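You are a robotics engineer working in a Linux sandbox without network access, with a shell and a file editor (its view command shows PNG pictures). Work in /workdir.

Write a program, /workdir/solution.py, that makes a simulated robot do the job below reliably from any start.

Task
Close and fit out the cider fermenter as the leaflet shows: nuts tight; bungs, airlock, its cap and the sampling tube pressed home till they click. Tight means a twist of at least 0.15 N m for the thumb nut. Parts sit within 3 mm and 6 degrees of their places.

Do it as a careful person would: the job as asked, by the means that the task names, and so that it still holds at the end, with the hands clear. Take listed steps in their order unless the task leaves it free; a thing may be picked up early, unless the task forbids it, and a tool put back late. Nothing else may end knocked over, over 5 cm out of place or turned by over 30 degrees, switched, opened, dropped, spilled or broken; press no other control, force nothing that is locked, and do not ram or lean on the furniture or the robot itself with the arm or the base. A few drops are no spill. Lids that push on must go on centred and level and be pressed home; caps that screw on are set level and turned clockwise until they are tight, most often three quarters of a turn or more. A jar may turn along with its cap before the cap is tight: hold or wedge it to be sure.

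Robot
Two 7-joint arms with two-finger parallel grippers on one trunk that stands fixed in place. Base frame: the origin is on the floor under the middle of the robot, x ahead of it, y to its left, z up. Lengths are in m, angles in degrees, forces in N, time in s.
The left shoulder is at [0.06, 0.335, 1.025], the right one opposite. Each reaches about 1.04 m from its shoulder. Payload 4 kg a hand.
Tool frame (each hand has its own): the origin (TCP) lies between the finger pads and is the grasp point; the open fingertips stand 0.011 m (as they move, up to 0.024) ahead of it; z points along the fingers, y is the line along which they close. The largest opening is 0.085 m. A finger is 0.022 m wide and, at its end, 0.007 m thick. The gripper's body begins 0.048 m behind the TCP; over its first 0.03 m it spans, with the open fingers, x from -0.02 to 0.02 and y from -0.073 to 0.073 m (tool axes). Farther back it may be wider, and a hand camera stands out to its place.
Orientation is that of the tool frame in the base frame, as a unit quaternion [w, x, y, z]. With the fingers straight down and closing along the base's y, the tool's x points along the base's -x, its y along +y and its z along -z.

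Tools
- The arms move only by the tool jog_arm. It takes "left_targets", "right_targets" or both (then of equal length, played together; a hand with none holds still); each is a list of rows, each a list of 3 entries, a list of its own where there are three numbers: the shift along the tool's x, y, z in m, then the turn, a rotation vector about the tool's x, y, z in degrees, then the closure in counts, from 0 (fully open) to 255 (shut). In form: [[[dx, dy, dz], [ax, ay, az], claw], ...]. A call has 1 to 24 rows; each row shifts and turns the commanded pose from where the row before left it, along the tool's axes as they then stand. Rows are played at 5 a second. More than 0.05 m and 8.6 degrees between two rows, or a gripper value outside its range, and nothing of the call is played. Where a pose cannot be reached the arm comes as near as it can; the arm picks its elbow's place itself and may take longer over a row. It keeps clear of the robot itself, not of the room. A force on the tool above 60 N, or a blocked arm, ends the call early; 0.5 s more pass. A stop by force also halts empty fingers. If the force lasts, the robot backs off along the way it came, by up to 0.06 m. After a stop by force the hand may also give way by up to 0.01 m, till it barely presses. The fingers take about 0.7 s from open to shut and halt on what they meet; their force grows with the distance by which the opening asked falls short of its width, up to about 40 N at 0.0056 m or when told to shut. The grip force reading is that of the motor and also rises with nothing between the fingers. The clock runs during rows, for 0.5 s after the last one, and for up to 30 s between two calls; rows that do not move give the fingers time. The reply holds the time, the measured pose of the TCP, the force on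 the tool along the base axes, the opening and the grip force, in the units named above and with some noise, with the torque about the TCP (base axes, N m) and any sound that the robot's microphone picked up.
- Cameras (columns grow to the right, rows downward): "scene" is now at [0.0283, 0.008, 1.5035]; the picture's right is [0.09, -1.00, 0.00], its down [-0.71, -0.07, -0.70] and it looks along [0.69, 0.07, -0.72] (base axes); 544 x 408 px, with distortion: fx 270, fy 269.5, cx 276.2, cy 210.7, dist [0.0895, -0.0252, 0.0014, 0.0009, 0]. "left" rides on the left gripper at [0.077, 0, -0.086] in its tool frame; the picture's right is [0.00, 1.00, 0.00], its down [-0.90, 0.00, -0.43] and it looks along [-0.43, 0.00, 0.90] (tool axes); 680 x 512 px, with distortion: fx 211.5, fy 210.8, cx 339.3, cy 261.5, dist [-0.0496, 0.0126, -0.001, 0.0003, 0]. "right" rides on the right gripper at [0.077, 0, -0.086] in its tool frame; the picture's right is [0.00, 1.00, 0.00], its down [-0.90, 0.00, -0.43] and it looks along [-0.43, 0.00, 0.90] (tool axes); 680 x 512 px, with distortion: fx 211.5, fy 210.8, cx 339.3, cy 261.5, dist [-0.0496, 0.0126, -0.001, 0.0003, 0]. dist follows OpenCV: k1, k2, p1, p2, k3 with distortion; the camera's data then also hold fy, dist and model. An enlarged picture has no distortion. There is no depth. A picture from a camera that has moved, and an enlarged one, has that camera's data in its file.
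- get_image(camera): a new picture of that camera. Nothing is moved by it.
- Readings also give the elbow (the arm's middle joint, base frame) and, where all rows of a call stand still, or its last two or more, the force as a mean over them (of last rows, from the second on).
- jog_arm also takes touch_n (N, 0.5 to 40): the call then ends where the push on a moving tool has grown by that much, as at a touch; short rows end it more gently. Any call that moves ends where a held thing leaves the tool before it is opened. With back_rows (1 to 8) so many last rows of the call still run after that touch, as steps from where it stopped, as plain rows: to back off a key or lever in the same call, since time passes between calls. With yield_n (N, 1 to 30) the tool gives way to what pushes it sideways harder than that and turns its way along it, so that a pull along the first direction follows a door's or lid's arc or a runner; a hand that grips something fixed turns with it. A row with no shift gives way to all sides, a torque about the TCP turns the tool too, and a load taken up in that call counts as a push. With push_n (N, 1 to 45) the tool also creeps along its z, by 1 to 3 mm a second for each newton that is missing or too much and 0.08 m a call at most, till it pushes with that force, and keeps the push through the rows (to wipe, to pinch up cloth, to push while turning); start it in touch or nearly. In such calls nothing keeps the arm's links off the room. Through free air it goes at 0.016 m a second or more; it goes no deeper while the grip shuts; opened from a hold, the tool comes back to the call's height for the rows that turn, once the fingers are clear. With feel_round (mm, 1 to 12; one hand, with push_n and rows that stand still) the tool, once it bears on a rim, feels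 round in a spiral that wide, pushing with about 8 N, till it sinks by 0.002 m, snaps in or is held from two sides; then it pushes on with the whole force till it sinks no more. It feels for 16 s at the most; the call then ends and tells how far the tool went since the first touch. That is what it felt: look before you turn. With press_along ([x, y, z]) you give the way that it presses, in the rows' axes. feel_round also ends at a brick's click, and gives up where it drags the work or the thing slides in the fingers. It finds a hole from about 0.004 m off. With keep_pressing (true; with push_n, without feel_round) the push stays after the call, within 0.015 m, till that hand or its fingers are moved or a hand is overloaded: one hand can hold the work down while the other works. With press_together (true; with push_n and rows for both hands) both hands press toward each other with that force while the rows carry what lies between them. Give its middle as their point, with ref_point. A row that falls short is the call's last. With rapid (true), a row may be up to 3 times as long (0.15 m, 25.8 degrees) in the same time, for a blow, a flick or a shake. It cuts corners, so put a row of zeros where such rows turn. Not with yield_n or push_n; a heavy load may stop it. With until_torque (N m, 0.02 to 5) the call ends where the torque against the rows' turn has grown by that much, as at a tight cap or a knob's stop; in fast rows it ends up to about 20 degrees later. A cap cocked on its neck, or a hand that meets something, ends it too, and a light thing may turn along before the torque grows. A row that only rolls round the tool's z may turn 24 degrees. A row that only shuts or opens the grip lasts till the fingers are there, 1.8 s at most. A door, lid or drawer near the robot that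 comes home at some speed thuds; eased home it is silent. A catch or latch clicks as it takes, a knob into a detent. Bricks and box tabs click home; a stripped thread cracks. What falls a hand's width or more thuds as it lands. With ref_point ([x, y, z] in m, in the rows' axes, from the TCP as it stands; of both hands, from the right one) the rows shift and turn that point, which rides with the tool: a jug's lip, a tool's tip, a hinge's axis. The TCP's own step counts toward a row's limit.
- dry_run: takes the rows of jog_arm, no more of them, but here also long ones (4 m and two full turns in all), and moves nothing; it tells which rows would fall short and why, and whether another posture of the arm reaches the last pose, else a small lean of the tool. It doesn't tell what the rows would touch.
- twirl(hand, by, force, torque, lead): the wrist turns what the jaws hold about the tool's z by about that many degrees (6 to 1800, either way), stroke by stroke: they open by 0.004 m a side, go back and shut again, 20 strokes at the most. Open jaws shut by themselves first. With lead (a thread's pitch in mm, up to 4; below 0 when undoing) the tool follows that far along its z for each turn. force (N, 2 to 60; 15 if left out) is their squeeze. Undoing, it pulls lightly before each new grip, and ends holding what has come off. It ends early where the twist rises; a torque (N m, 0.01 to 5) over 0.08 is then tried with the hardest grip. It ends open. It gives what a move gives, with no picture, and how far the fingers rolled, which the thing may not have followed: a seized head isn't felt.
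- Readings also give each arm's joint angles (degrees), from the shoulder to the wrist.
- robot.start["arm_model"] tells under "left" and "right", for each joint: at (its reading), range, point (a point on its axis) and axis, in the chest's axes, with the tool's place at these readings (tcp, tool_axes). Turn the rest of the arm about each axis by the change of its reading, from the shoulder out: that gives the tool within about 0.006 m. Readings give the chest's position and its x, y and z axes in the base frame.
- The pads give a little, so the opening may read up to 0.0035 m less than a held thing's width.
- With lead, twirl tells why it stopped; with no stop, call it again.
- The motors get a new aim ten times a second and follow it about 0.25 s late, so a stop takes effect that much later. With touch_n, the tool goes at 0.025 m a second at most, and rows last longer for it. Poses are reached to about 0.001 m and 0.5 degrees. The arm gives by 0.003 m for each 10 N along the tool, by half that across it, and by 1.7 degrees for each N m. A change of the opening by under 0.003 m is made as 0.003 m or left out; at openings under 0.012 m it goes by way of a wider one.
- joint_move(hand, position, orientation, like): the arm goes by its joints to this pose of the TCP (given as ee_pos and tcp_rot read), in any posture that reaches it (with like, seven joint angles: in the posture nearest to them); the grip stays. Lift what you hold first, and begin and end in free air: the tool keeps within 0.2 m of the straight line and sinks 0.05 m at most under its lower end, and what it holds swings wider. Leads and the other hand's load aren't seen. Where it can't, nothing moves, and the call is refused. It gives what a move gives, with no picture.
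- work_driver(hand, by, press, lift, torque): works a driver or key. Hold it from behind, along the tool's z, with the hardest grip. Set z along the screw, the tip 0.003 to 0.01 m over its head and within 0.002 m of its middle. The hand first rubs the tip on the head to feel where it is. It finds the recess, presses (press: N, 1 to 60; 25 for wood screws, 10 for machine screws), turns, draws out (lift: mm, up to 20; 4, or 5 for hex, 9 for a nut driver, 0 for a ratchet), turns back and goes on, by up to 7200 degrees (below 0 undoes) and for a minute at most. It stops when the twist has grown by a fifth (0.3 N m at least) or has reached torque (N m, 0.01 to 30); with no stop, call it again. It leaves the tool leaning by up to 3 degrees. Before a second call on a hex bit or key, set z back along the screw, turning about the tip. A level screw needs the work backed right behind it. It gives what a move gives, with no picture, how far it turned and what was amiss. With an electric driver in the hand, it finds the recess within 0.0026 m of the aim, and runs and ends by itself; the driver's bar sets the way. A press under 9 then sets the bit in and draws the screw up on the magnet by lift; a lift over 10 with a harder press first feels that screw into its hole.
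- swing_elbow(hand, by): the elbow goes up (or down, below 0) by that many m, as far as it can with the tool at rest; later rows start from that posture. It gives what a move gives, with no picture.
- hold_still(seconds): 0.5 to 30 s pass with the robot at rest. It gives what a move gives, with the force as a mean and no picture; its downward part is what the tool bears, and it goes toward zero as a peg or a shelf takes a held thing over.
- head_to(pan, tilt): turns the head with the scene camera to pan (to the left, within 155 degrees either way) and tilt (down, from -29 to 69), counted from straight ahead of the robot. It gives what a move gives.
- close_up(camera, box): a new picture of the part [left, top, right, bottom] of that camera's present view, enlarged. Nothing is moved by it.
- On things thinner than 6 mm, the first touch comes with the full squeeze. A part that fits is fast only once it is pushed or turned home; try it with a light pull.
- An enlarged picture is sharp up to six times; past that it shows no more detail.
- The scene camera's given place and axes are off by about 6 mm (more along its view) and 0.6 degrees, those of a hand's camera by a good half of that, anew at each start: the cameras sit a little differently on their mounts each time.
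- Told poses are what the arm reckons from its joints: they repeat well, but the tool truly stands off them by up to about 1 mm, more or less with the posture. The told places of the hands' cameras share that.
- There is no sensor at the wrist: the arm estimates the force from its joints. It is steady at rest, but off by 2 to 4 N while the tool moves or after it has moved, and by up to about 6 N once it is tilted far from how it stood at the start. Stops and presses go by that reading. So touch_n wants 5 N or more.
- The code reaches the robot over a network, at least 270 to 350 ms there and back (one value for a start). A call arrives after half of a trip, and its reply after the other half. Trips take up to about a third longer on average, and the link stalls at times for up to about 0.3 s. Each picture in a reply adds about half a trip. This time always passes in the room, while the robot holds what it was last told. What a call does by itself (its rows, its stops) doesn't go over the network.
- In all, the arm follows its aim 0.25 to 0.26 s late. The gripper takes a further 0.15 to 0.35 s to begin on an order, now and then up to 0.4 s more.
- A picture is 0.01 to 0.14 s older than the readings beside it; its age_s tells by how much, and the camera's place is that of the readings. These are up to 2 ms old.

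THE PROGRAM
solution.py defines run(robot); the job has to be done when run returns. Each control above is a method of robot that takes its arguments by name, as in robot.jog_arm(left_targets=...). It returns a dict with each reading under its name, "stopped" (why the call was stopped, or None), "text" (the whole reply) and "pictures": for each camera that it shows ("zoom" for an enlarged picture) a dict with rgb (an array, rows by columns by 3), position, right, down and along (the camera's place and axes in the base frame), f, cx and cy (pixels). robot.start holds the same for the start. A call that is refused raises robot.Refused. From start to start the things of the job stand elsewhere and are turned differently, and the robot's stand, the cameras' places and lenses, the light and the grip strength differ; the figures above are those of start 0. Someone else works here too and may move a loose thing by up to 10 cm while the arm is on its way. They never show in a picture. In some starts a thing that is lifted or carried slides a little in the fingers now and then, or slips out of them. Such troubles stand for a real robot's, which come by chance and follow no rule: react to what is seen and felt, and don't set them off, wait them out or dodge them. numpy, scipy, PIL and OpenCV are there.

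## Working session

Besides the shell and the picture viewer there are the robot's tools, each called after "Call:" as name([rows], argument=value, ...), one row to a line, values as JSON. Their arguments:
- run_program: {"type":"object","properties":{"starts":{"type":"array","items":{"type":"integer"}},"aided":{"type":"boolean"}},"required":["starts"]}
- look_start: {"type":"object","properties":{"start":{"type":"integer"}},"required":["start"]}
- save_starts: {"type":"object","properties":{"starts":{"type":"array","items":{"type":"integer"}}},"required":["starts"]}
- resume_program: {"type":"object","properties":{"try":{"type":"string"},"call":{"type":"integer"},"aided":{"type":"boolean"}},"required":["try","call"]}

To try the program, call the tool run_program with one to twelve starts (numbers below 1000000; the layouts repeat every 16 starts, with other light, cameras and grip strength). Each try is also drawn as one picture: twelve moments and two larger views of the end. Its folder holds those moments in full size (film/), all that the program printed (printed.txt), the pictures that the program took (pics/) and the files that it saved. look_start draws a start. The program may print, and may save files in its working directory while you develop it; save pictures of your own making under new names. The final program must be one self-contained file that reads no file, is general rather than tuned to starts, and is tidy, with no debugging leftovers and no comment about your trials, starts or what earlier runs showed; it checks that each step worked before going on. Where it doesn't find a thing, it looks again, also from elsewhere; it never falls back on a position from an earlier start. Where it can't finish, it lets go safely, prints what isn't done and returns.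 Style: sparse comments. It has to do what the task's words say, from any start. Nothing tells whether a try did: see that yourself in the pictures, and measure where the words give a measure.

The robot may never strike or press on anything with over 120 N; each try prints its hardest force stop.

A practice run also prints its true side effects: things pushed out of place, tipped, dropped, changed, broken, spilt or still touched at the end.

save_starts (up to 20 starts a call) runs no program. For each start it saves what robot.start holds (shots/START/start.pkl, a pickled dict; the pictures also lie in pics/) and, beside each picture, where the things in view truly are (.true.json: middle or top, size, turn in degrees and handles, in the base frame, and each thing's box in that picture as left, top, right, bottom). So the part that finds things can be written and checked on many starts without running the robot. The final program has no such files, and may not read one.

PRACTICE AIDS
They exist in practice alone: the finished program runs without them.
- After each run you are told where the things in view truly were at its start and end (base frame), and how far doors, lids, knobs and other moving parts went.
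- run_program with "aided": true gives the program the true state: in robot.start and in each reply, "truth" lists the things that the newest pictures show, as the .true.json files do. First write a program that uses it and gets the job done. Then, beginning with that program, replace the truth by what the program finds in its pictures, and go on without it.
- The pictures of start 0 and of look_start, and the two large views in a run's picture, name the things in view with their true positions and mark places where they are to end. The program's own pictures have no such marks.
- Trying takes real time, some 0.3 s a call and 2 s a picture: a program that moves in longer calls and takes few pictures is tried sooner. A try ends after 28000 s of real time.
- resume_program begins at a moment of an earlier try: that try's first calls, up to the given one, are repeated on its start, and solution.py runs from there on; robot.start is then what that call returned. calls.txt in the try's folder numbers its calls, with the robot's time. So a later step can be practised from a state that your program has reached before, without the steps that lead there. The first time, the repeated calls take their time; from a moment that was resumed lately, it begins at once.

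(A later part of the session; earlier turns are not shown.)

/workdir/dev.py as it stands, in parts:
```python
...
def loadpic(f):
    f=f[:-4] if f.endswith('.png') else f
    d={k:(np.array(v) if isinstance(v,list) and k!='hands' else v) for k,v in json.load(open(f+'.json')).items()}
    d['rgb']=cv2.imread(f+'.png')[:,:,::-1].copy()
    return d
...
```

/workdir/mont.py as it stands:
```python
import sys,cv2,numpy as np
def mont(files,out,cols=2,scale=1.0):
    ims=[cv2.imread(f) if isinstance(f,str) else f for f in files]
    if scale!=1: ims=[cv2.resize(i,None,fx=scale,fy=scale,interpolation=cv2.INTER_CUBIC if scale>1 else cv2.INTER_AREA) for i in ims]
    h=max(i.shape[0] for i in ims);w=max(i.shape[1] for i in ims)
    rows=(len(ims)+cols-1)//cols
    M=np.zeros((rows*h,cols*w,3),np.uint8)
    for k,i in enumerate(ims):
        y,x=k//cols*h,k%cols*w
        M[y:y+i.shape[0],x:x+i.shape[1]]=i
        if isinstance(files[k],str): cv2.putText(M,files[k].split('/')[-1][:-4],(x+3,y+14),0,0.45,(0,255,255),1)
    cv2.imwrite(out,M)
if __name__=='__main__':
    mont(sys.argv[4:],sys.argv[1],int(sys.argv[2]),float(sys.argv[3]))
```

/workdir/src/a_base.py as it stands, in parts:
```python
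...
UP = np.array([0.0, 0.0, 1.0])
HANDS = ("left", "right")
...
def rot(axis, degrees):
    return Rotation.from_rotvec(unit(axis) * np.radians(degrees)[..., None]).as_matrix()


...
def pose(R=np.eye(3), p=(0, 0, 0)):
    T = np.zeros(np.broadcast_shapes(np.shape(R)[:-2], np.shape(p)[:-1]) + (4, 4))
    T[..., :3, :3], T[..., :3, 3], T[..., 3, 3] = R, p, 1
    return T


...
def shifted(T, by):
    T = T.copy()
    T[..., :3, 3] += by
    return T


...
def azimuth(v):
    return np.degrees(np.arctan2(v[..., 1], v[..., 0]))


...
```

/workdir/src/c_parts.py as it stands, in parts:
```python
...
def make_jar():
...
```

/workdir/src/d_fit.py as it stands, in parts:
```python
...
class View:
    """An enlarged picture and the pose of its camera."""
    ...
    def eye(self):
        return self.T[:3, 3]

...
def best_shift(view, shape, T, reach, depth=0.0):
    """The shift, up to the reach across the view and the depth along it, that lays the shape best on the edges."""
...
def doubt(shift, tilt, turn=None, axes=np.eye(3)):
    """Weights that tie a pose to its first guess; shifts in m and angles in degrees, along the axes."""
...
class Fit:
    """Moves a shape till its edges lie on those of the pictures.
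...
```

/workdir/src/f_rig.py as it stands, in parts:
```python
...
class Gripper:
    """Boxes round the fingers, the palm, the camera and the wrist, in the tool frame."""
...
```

View /tmp/a.png

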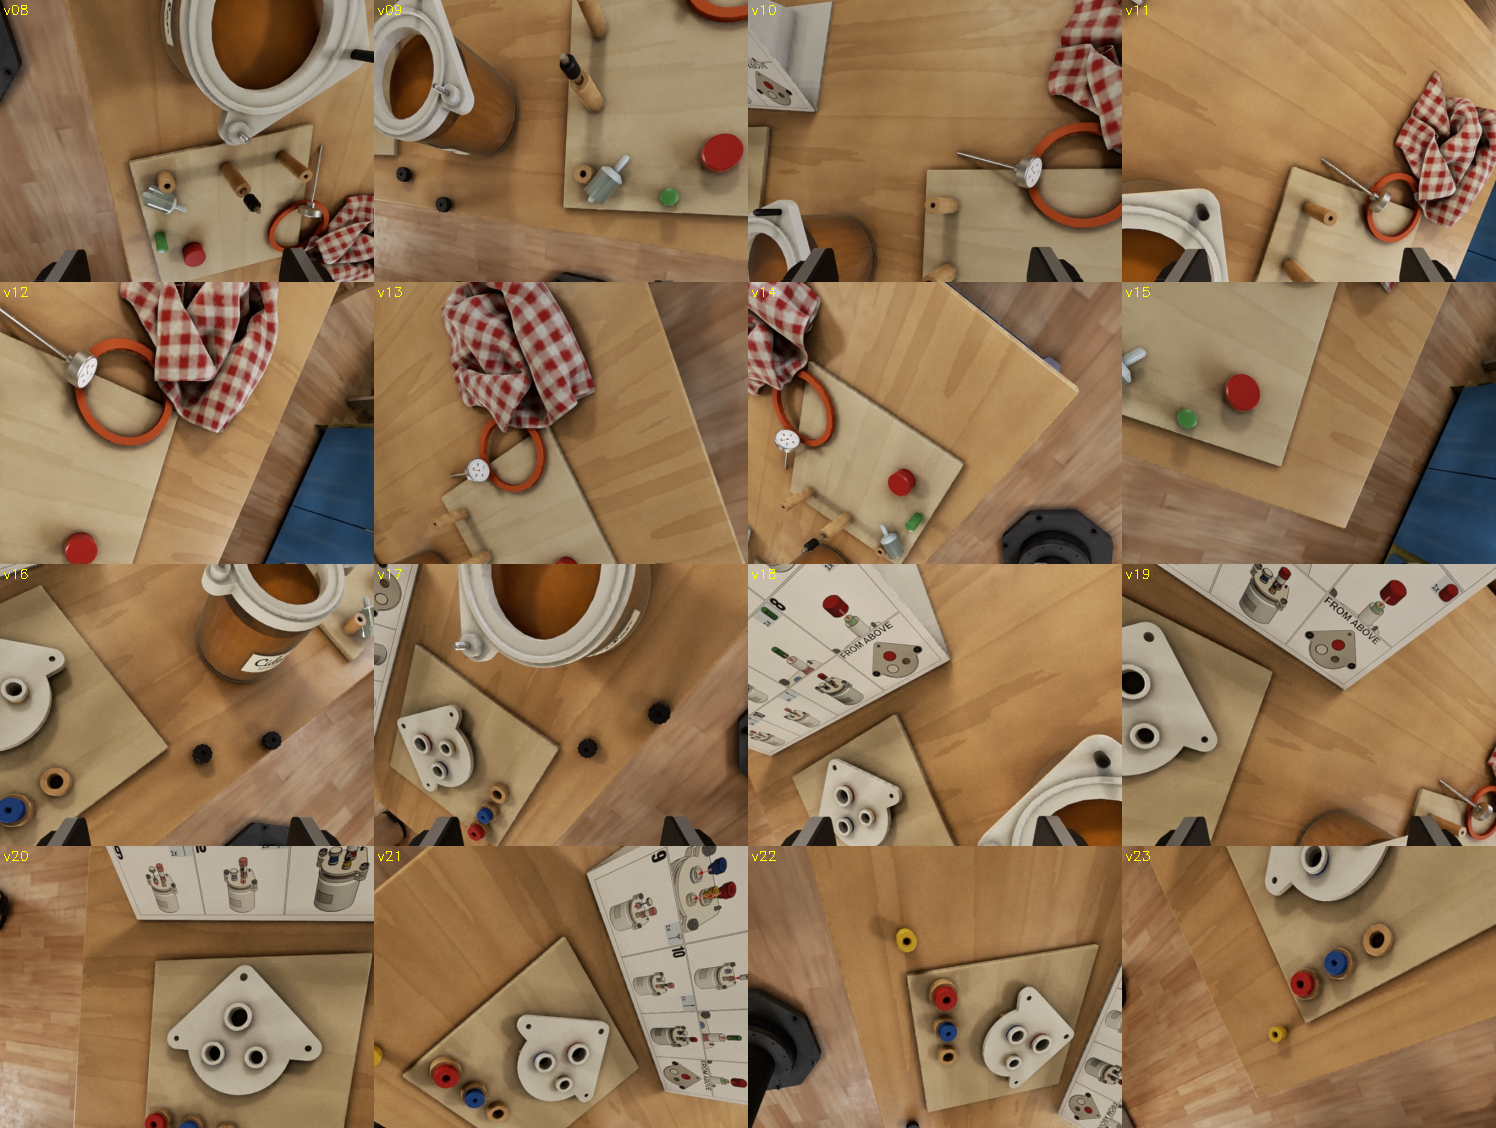

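```bash
cd /workdir && cat > off.py <<'E'
import glob,json,pickle,sys,time
for f in sorted(glob.glob('/workdir/src/[a-j]_*.py')): exec(compile(open(f).read(),f,'exec'))
exec(open('/workdir/dev.py').read())
np.set_printoptions(precision=4,suppress=True,linewidth=200)
RUNS={s%16:f'runs/00{7 if s<40 else 8}_start{s}/' for s in range(32,48)}; RUNS[16]='runs/008_start53/'
NM={'cider fermenter':'jar','fermenter lid':'lid','airlock bell':'bell'}
def ldview(f,white=None):
    p=loadpic(f); c=p['camera']
    return View(c,p,np.eye(4),[(Gripper(g,h!=c),np.array(T)) for h,(g,T) in zip(HANDS,p['hands'])],p.get('white') if white is None else white)
class Mock:
    class Refused(Exception): pass
    def __init__(s,n): s.start=pickle.load(open(f'/workdir/shots/{n%16}/start.pkl','rb'))
def truth(s): return json.load(open(f'/workdir/sv/s{5 if s==16 else s}_truth.json'))
E
cat > t_cal.py <<'E'
exec(open('off.py').read())
JAR=make_jar(); s=16
d=RUNS[s]; V=[ldview(d+f'v{k:02d}') for k in range(2,8)]
T=pose(rot(UP,-91.65),[0.6454,0.1169,0.7407]); ims=[]
for v in V:
    sh=best_shift(v,JAR,T,0.025,0.025); f=Fit(JAR,shifted(T,sh),[v],doubt(0.01,0.7,2),(4,3,2,1.5,1,0.7))
    print(sh*1000@v.T[:3,:3],round(f.share,2),(f.T[:3,3]-T[:3,3])*1000@v.T[:3,:3],azimuth(f.T[:3,0]))
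    sh=best_shift(v,JAR,shifted(T,sh),0.008,0.008)+sh; f=Fit(JAR,shifted(T,sh),[v],doubt(0.01,0.7,2),(3,2,1.5,1,0.7))
    print('    ',sh*1000@v.T[:3,:3],round(f.share,2),(f.T[:3,3]-T[:3,3])*1000@v.T[:3,:3],azimuth(f.T[:3,0]))
E
OMP_NUM_THREADS=1 python3 t_cal.py
```

```text
[ -7.6916 -13.3462   8.2654] 0.37 [ -8.7027 -10.2659  10.4662] -90.74836232943024
     [ -5.9684 -10.6071   2.9908] 0.65 [ -6.5224 -10.9588   4.3989] -91.48776059643961
[  4.1667 -20.8333  -0.    ] 0.24 [  3.2329 -18.9672  -1.1473] -91.61045826078711
     [  2.1462 -14.3186  -2.6164] 0.75 [  2.2399 -15.9912  -1.8063] -91.56248366453973
[ 11.8032 -13.5361   8.2393] 0.66 [ 10.5399 -11.0337   4.1905] -91.63958300696123
     [ 10.73   -10.69     2.9799] 0.68 [ 10.4715 -11.129    3.9044] -91.64755604348167
[3.6291 3.2454 8.2648] 0.7 [2.4927 2.4178 2.1612] -91.71781221004044
     [3.2404 3.1028 2.9645] 0.7 [2.5383 2.4415 2.1967] -91.73392919843957
[10.4167 -0.      0.    ] 0.45 [ 8.607   1.6668 -0.0881] -92.08486122147298
     [ 7.6123  0.9481 -2.6482] 0.74 [ 7.8787  0.3642 -3.0529] -91.83231820755965
[ 11.9402 -13.5488  -7.7078] 0.21 [ 8.4619 -9.3193 -7.9338] -91.23075130597975
     [  7.6701  -7.7796 -10.1208] 0.67 [ 7.7454 -9.6607 -8.786 ] -91.87522009619939
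```

```bash
cd /workdir && wc -l src/*.py && cat build.sh && cat off.py && nproc && free -g
```

```text
  170 src/a_base.py
  207 src/b_shapes.py
   75 src/c_parts.py
  250 src/d_fit.py
   91 src/e_find.py
  136 src/f_rig.py
  150 src/g_paths.py
  163 src/i_eyes.py
   42 src/x_geo.py
   25 src/x_log.py
   61 src/x_rig0.py
   14 src/x_survey.py
 1384 total
#!/bin/bash
# build.sh extra... : concatenates the sources into solution.py
cd /workdir/src; cat [a-j]_*.py "$@" > ../solution.py
import glob,json,pickle,sys,time
for f in sorted(glob.glob('/workdir/src/[a-j]_*.py')): exec(compile(open(f).read(),f,'exec'))
exec(open('/workdir/dev.py').read())
np.set_printoptions(precision=4,suppress=True,linewidth=200)
RUNS={s%16:f'runs/00{7 if s<40 else 8}_start{s}/' for s in range(32,48)}; RUNS[16]='runs/008_start53/'
NM={'cider fermenter':'jar','fermenter lid':'lid','airlock bell':'bell'}
def ldview(f,white=None):
    p=loadpic(f); c=p['camera']
    return View(c,p,np.eye(4),[(Gripper(g,h!=c),np.array(T)) for h,(g,T) in zip(HANDS,p['hands'])],p.get('white') if white is None else white)
class Mock:
    class Refused(Exception): pass
    def __init__(s,n): s.start=pickle.load(open(f'/workdir/shots/{n%16}/start.pkl','rb'))
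def truth(s): return json.load(open(f'/workdir/sv/s{5 if s==16 else s}_truth.json'))
2
               total        used        free      shared  buff/cache   available
Mem:               3           0           3           0           0           3
Swap:              0           0           0
```

```bash
cd /workdir && cat src/a_base.py src/b_shapes.py
```

```text
"""Closes and fits out the cider fermenter in the order of its leaflet."""
import numpy as np
import cv2
from scipy import ndimage
from scipy.spatial import cKDTree
from scipy.spatial.transform import Rotation

UP = np.array([0.0, 0.0, 1.0])
HANDS = ("left", "right")
SIDE = {"left": 1.0, "right": -1.0}
OTHER = {"left": "right", "right": "left"}
MAX_GAP = 0.085
CAMERA_AT = np.array([0.077, 0.0, -0.086])
CAMERA_AXES = np.array([[0, -0.9023, -0.431], [1, 0, 0], [0, -0.431, 0.9023]])


class Trouble(Exception):
    """A step did not work out."""


# ---------------------------------------------------------------- geometry

def unit(v):
    v = np.asarray(v, float)
    return v / np.maximum(np.linalg.norm(v, axis=-1, keepdims=True), 1e-12)


def norm(v):
    return np.linalg.norm(v, axis=-1)


def rot(axis, degrees):
    return Rotation.from_rotvec(unit(axis) * np.radians(degrees)[..., None]).as_matrix()


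def rotvec(R):
    return Rotation.from_matrix(R).as_rotvec()


def pose(R=np.eye(3), p=(0, 0, 0)):
    T = np.zeros(np.broadcast_shapes(np.shape(R)[:-2], np.shape(p)[:-1]) + (4, 4))
    T[..., :3, :3], T[..., :3, 3], T[..., 3, 3] = R, p, 1
    return T


def inv(T):
    return np.linalg.inv(T)


def apply(T, points):
    """Points carried by one pose, or by each of many."""
    shift = T[..., None, :3, 3] if np.ndim(points) > 1 else T[..., :3, 3]
    return np.asarray(points) @ np.swapaxes(T[..., :3, :3], -1, -2) + shift


def shifted(T, by):
    T = T.copy()
    T[..., :3, 3] += by
    return T


def turned(T, R, about):
    return pose(R, about - R @ about) @ T


def angle(a, b):
    return np.degrees(np.arccos(np.clip(np.sum(unit(a) * unit(b), -1), -1, 1)))


def align(a, b):
    """The least rotation that takes direction a to direction b."""
    axis = np.cross(unit(a), unit(b))
    if norm(axis) < 1e-8:
        axis = np.cross(a, [0.6, 0.8, 0.01])
    return rot(axis, angle(a, b))


def heading(degrees):
    a = np.radians(degrees)
    return np.stack([np.cos(a), np.sin(a), np.zeros_like(a)], -1)


def azimuth(v):
    return np.degrees(np.arctan2(v[..., 1], v[..., 0]))


def tool_axes(towards, tilt):
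    """Fingers tilted from straight down towards an azimuth, the camera on that side."""
    return rot(UP, towards) @ rot([0, 1, 0], -tilt) @ np.diag([1.0, -1.0, -1.0])


def between(A, B, s):
    turn = Rotation.from_rotvec(s * rotvec(A[:3, :3].T @ B[:3, :3])).as_matrix()
    return pose(A[:3, :3] @ turn, A[:3, 3] + s * (B[:3, 3] - A[:3, 3]))


# ---------------------------------------------------------------- arms

def spin(axis, a):
    R = np.zeros(np.shape(a) + (3, 3))
    i, j = (axis + 1) % 3, (axis + 2) % 3
    R[..., axis, axis] = 1
    R[..., i, i] = R[..., j, j] = np.cos(a)
    R[..., j, i], R[..., i, j] = np.sin(a), -np.sin(a)
    return R


class Arm:
    """An ideal shoulder-elbow-wrist chain: enough to judge reach and to choose postures."""

    SWIVELS = np.radians(np.arange(-75, 76, 15.0))

    def __init__(self, hand, start):
        model = start["arm_model"][hand]
        points = np.array(model["point"])
        self.side = SIDE[hand]
        self.shoulder = np.array(start["chest position"]) + [*points[0, :2], points[1, 2]]
        self.upper, self.fore = norm(points[3] - points[1]), norm(points[5] - points[3])
        self.tool = norm(np.array(model["tcp"]) - points[5])
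        self.limits = np.array(model["range"])
        self.signs = np.array([-self.side, 1, self.side, 1, self.side, 1, self.side])

    def forward(self, joints):
        """Tool poses, elbows and wrists."""
        q = (np.radians(joints) * self.signs).T
        R = spin(2, q[0]) @ spin(1, q[1])
        elbow = self.shoulder + self.upper * R[..., 2]
        R = R @ spin(2, q[2]) @ spin(1, q[3])
        wrist = elbow + self.fore * R[..., 2]
        R = R @ spin(2, q[4]) @ spin(1, q[5]) @ spin(2, q[6] + np.pi)
        return pose(R, wrist + self.tool * R[..., 2]), elbow, wrist

    def slack(self, T):
        """How much farther the arm could stretch at these poses."""
        wrist = T[..., :3, 3] - self.tool * T[..., :3, 2]
        return self.upper + self.fore - norm(wrist - self.shoulder)

    def solve(self, T, near=None):
        """Best joint angles for each pose, and their cost (infinite if out of reach)."""
        T = np.reshape(T, (-1, 1, 4, 4))
        wrist = T[..., :3, 3] - self.tool * T[..., :3, 2] - self.shoulder
        span = norm(wrist)[..., None]
        d = wrist / span
        reach = np.minimum(span, self.upper + self.fore - 1e-4)
        along = (self.upper ** 2 - self.fore ** 2 + reach ** 2) / (2 * reach)
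        high = unit(UP - d * d[..., 2:])
        swivel = self.SWIVELS[None, :, None]
        out = np.cos(swivel) * high + np.sin(swivel) * self.side * np.cross(high, d)
        elbow = along * d + np.sqrt(np.maximum(self.upper ** 2 - along ** 2, 0)) * out
        u, f = unit(elbow), unit(reach * d - elbow)
        q1, q2 = np.arctan2(u[..., 1], u[..., 0]), np.arccos(u[..., 2])
        R = spin(2, q1) @ spin(1, q2)
        f = np.einsum("...ji,...j->...i", R, f)
        q3, q4 = np.arctan2(f[..., 1], f[..., 0]), np.arccos(np.clip(f[..., 2], -1, 1))
        W = np.swapaxes(R @ spin(2, q3) @ spin(1, q4), -1, -2) @ T[..., :3, :3]
        q5, q6 = np.arctan2(W[..., 1, 2], W[..., 0, 2]), np.arccos(np.clip(W[..., 2, 2], -1, 1))
        q7 = np.arctan2(W[..., 2, 1], -W[..., 2, 0]) - np.pi
        q = np.degrees(np.stack([q1, q2, q3, q4, q5, q6, q7], -1))
        q = np.concatenate([q, q * [1, 1, 1, 1, 1, -1, 1] + [0, 0, 0, 0, 180, 0, 180]], 1)
        q = (q * self.signs + 180) % 360 - 180
        margin = np.minimum(q - self.limits[:, 0], self.limits[:, 1] - q)
        cost = (np.maximum(1 - margin / [40, 20, 40, 15, 40, 15, 40], 0) ** 2).sum(-1) * 2
        cost += np.tile((np.degrees(self.SWIVELS) - 15) / 90, 2) ** 2
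        cost += ((q[..., 4] / 180) ** 2 + (q[..., 6] / 180) ** 2) * 0.5
        cost += np.maximum(1 - np.abs(q[..., 5]) / 25, 0) + 0.3 * (q[..., 5] < 0)
        if near is not None:
            cost += np.abs(q - near).max(-1) / 150
        cost[(margin.min(-1) < 1.5) | (span[..., 0] > self.upper + self.fore - 0.001)] = np.inf
        best, rows = cost.argmin(1), np.arange(len(q))
        return q[rows, best], cost[rows, best]


# ---------------------------------------------------------------- shapes (given in mm, kept in m)

class Piece:
    """A solid made from a plane figure."""

    CELL = 0.0002

    def draw(self, figure):
        self.low = figure.min(0) - 3 * self.CELL
        size = ((figure.max(0) - self.low) / self.CELL).astype(int) + 5
        mask = np.zeros(size[::-1], np.uint8)
        cv2.fillPoly(mask, [np.round((figure - self.low) / self.CELL * 16).astype(np.int32)], 1, shift=4)
        self.mask = ndimage.binary_erosion(mask, iterations=2)

    def within(self, a, b):
        i = np.clip(((b - self.low[1]) / self.CELL + 0.5).astype(int), 0, self.mask.shape[0] - 1)
        j = np.clip(((a - self.low[0]) / self.CELL + 0.5).astype(int), 0, self.mask.shape[1] - 1)
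        return self.mask[i, j]

    def crossed(self, points, rays, ends):
        """Which of these stretches of rays pass through the piece."""
        mid = np.sum((self.middle - points) * rays, -1)
        half = np.sqrt(np.maximum(self.radius ** 2 - norm(self.middle - points) ** 2 + mid ** 2, 0))
        slope = np.where(np.abs(rays[:, 2]) < 1e-6, 1e-6, rays[:, 2])
        levels = np.sort((self.heights - points[:, 2:]) / slope[:, None], 1)
        t0 = np.maximum(np.maximum(mid - half, levels[:, 0]), 0.0)
        t1 = np.minimum(np.minimum(mid + half, levels[:, 1]), ends)
        hit = t1 > t0
        if hit.any():
            t = t0[hit, None] + (t1 - t0)[hit, None] * np.linspace(0.02, 0.98, 26)
            hit[hit] = self.holds(points[hit, None] + t[..., None] * rays[hit, None]).any(1)
        return hit


def along_outline(corners, spacing):
    """Points and directions along a polyline."""
    steps = np.diff(corners, axis=0)
    marks = np.concatenate([[0], np.cumsum(norm(steps))])
    count = max(int(marks[-1] / spacing + 0.5123), 1)
    s = (np.arange(count) + 0.5) / count * marks[-1]
    k = np.searchsorted(marks, s) - 1
    return corners[k] + unit(steps[k]) * (s - marks[k])[:, None], unit(steps[k])


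class Round(Piece):
    """A solid of revolution: (radius, height) corners, from its underside outward and up."""

    def __init__(self, profile, colour=None, at=(0, 0), lines=(), quiet=(), plain=False):
        p = self.profile = np.array(profile, float) / 1000
        self.colour, self.at = colour, np.array([*at, 0]) / 1000
        self.heights = np.array([p[:, 1].min(), p[:, 1].max()])
        self.middle = self.at + UP * self.heights.mean()
        self.radius = np.hypot(p[:, 0].max(), np.ptp(self.heights) / 2)
        self.draw(np.where(p == [0, np.inf], [-0.001, 0], p))
        steps = np.roll(p, -1, 0) - p
        bent = (angle(steps, np.roll(steps, 1, 0)) > 25) & (not plain)
        self.circles = [c for k, c in enumerate(p) if bent[k] and c[0] > 0 and k not in quiet]
        self.circles += [np.array(c) / 1000 for c in lines]
        self.walls = [(a, d) for a, d in zip(p, steps) if d[1] > 0.0012 and a[0] > 0 and not plain]

    def holds(self, P):
        return self.within(np.hypot(P[..., 0] - self.at[0], P[..., 1] - self.at[1]), P[..., 2])

    def edges(self, eye, spacing):
        eye = eye - self.at
        facing, points, tangents = azimuth(eye), [np.zeros((0, 3))], [np.zeros((0, 3))]
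        for r, z in self.circles:
            count = max(int(2 * np.pi * r / spacing), 6)
            out = heading(facing + (np.arange(count) + 0.5) * 360 / count)
            points.append(r * out + z * UP)
            tangents.append(np.cross(UP, out))
        for a, d in self.walls:
            c = (a[0] - (a[1] - eye[2]) * d[0] / d[1]) / max(np.hypot(*eye[:2]), 1e-6)
            if abs(c) < 0.95:
                rz = along_outline(np.array([a, a + d]), spacing)[0]
                for out in heading(facing + np.degrees(np.arccos(c)) * np.array([1, -1])):
                    points.append(rz[:, :1] * out + rz[:, 1:] * UP)
                    tangents.append(np.tile(unit(d[0] * out + d[1] * UP), (len(rz), 1)))
        return np.vstack(points) + self.at, np.vstack(tangents)

    def skin(self, spacing):
        points = []
        for a, b in zip(self.profile, np.roll(self.profile, -1, 0)):
            if max(a[0], b[0]) > 0:
                for r, z in np.linspace(a, b, int(norm(b - a) / spacing) + 1, endpoint=False):
                    count = int(2 * np.pi * r / spacing) + 3
                    points.append(r * heading(np.arange(count) * 360 / count) + z * UP)
        return np.vstack(points) + self.at


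class Slab(Piece):
    """An outline between two heights, with a bore in its middle."""

    CELL = 0.0003

    def __init__(self, outline, bottom, top, colour=None, bore=0):
        self.outline, self.colour, self.bore = np.array(outline, float) / 1000, colour, bore / 1000
        self.heights = np.array([bottom, top]) / 1000
        self.middle = np.array([*(self.outline.min(0) + self.outline.max(0)) / 2, self.heights.mean()])
        self.radius = np.hypot(norm(self.outline - self.middle[:2]).max(), np.ptp(self.heights) / 2)
        self.draw(self.outline)

    def holds(self, P):
        level = np.abs(P[..., 2] - self.middle[2]) < np.ptp(self.heights) / 2 - 0.0003
        return level & self.within(P[..., 0], P[..., 1]) & (norm(P[..., :2]) >= self.bore)

    def edges(self, eye, spacing):
        xy, d = along_outline(np.vstack([self.outline, self.outline[:1]]), spacing)
        points = [np.column_stack([xy, np.full(len(xy), z)]) for z in self.heights]
        return np.vstack(points), np.tile(np.column_stack([d, np.zeros(len(d))]), (2, 1))

    def skin(self, spacing):
        low, high = self.outline.min(0), self.outline.max(0)
        x, y = np.meshgrid(np.arange(low[0], high[0], spacing), np.arange(low[1], high[1], spacing))
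        inside = self.within(x, y) & (np.hypot(x, y) >= self.bore)
        face = np.column_stack([x[inside], y[inside], np.full(inside.sum(), self.heights[1])])
        return np.vstack([face, self.edges(UP, spacing)[0]])


class Shape:
    def __init__(self, *pieces):
        self.pieces, self.skins, self.sketches = pieces, {}, {}
        points = self.skin(0.004)
        self.middle = (points.min(0) + points.max(0)) / 2
        self.radius = norm(points - self.middle).max()
        self.height = points[:, 2].max()
        self.round = all(isinstance(p, Round) and not p.at.any() for p in pieces)
        self.main = max((p for p in pieces if p.colour), key=lambda p: p.radius, default=None)

    def skin(self, grain):
        if grain not in self.skins:
            self.skins[grain] = np.vstack([p.skin(grain) for p in self.pieces])
        return self.skins[grain]

    def hides(self, points, eye):
        rays, hidden = unit(eye - points), np.zeros(len(points), bool)
        near = norm(np.cross(self.middle - points, rays)) < self.radius
        if near.any():
            for piece in self.pieces:
                hidden[near] |= piece.crossed(points[near], rays[near], norm(eye - points[near]))
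        return hidden

    def edges(self, eye, spacing):
        """Points on the edges that show from the eye, and the edges' directions there."""
        points, tangents = map(np.vstack, zip(*[p.edges(eye, spacing) for p in self.pieces]))
        seen = ~self.hides(points, eye)
        return points[seen], tangents[seen]

    def patches(self, eye, count):
        """Points spread over the coloured faces that show from the eye, and their colours."""
        skins = [(p.skin(self.radius / 9), p.colour) for p in self.pieces if p.colour]
        points = np.vstack([s for s, _ in skins])
        colours = np.concatenate([[c] * len(s) for s, c in skins])
        order = np.random.default_rng(0).permutation(len(points))[:5 * count]
        points, colours = points[order], colours[order]
        seen = np.flatnonzero(~self.hides(points, eye))[:count]
        return points[seen], colours[seen]

    def lumps(self, T):
        return [apply(T, p.skin(p.radius / 4)) for p in self.pieces]

    def sketch(self, eye):
        """A few edge points and coloured points, as seen from about that side."""
        side = tuple(np.round(unit(eye - self.middle) * 5))
        if side not in self.sketches:
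            eye = self.middle + unit(side) * max(0.35, 3 * self.radius)
            points, tangents = self.edges(eye, self.radius / 20)
            step = len(points) // 110 + 1
            self.sketches[side] = (points[::step], tangents[::step], *self.patches(eye, 30))
        return self.sketches[side]


class Group(Shape):
    """Shapes that stand fast together."""

    def __init__(self, members):
        self.members = members
        super().__init__()

    def skin(self, grain):
        return np.vstack([apply(T, shape.skin(grain)) for shape, T in self.members])

    def hides(self, points, eye):
        return np.any([shape.hides(apply(inv(T), points), apply(inv(T), eye)) for shape, T in self.members], 0)

    def edges(self, eye, spacing):
        found = [(shape.edges(apply(inv(T), eye), spacing), T) for shape, T in self.members]
        points = np.vstack([apply(T, p) for (p, _), T in found])
        seen = ~self.hides(points, eye)
        return points[seen], np.vstack([d @ T[:3, :3].T for (_, d), T in found])[seen]


def arc(centre, radius, first, last, count=9):
    return (np.array(centre) + radius * heading(np.linspace(first, last, count))[:, :2]).tolist()


def rod(radius, bottom, top, **more):
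    return Round([(0, bottom), (radius, bottom), (radius, top), (0, top)], **more)


def eared_disc(radius, ear, stud, pin):
    """The outline of the lid, and of the flange under it."""
    slant, neck = np.degrees(np.arctan2(stud, pin)), np.degrees(np.arcsin(ear / radius))
    return (arc((0, 0), radius, 180 + neck, 360 - neck, 40) + arc((stud, 0), ear, -90, slant)
            + arc((0, pin), ear, slant, 180 - slant) + arc((-stud, 0), ear, 180 - slant, 270))
```

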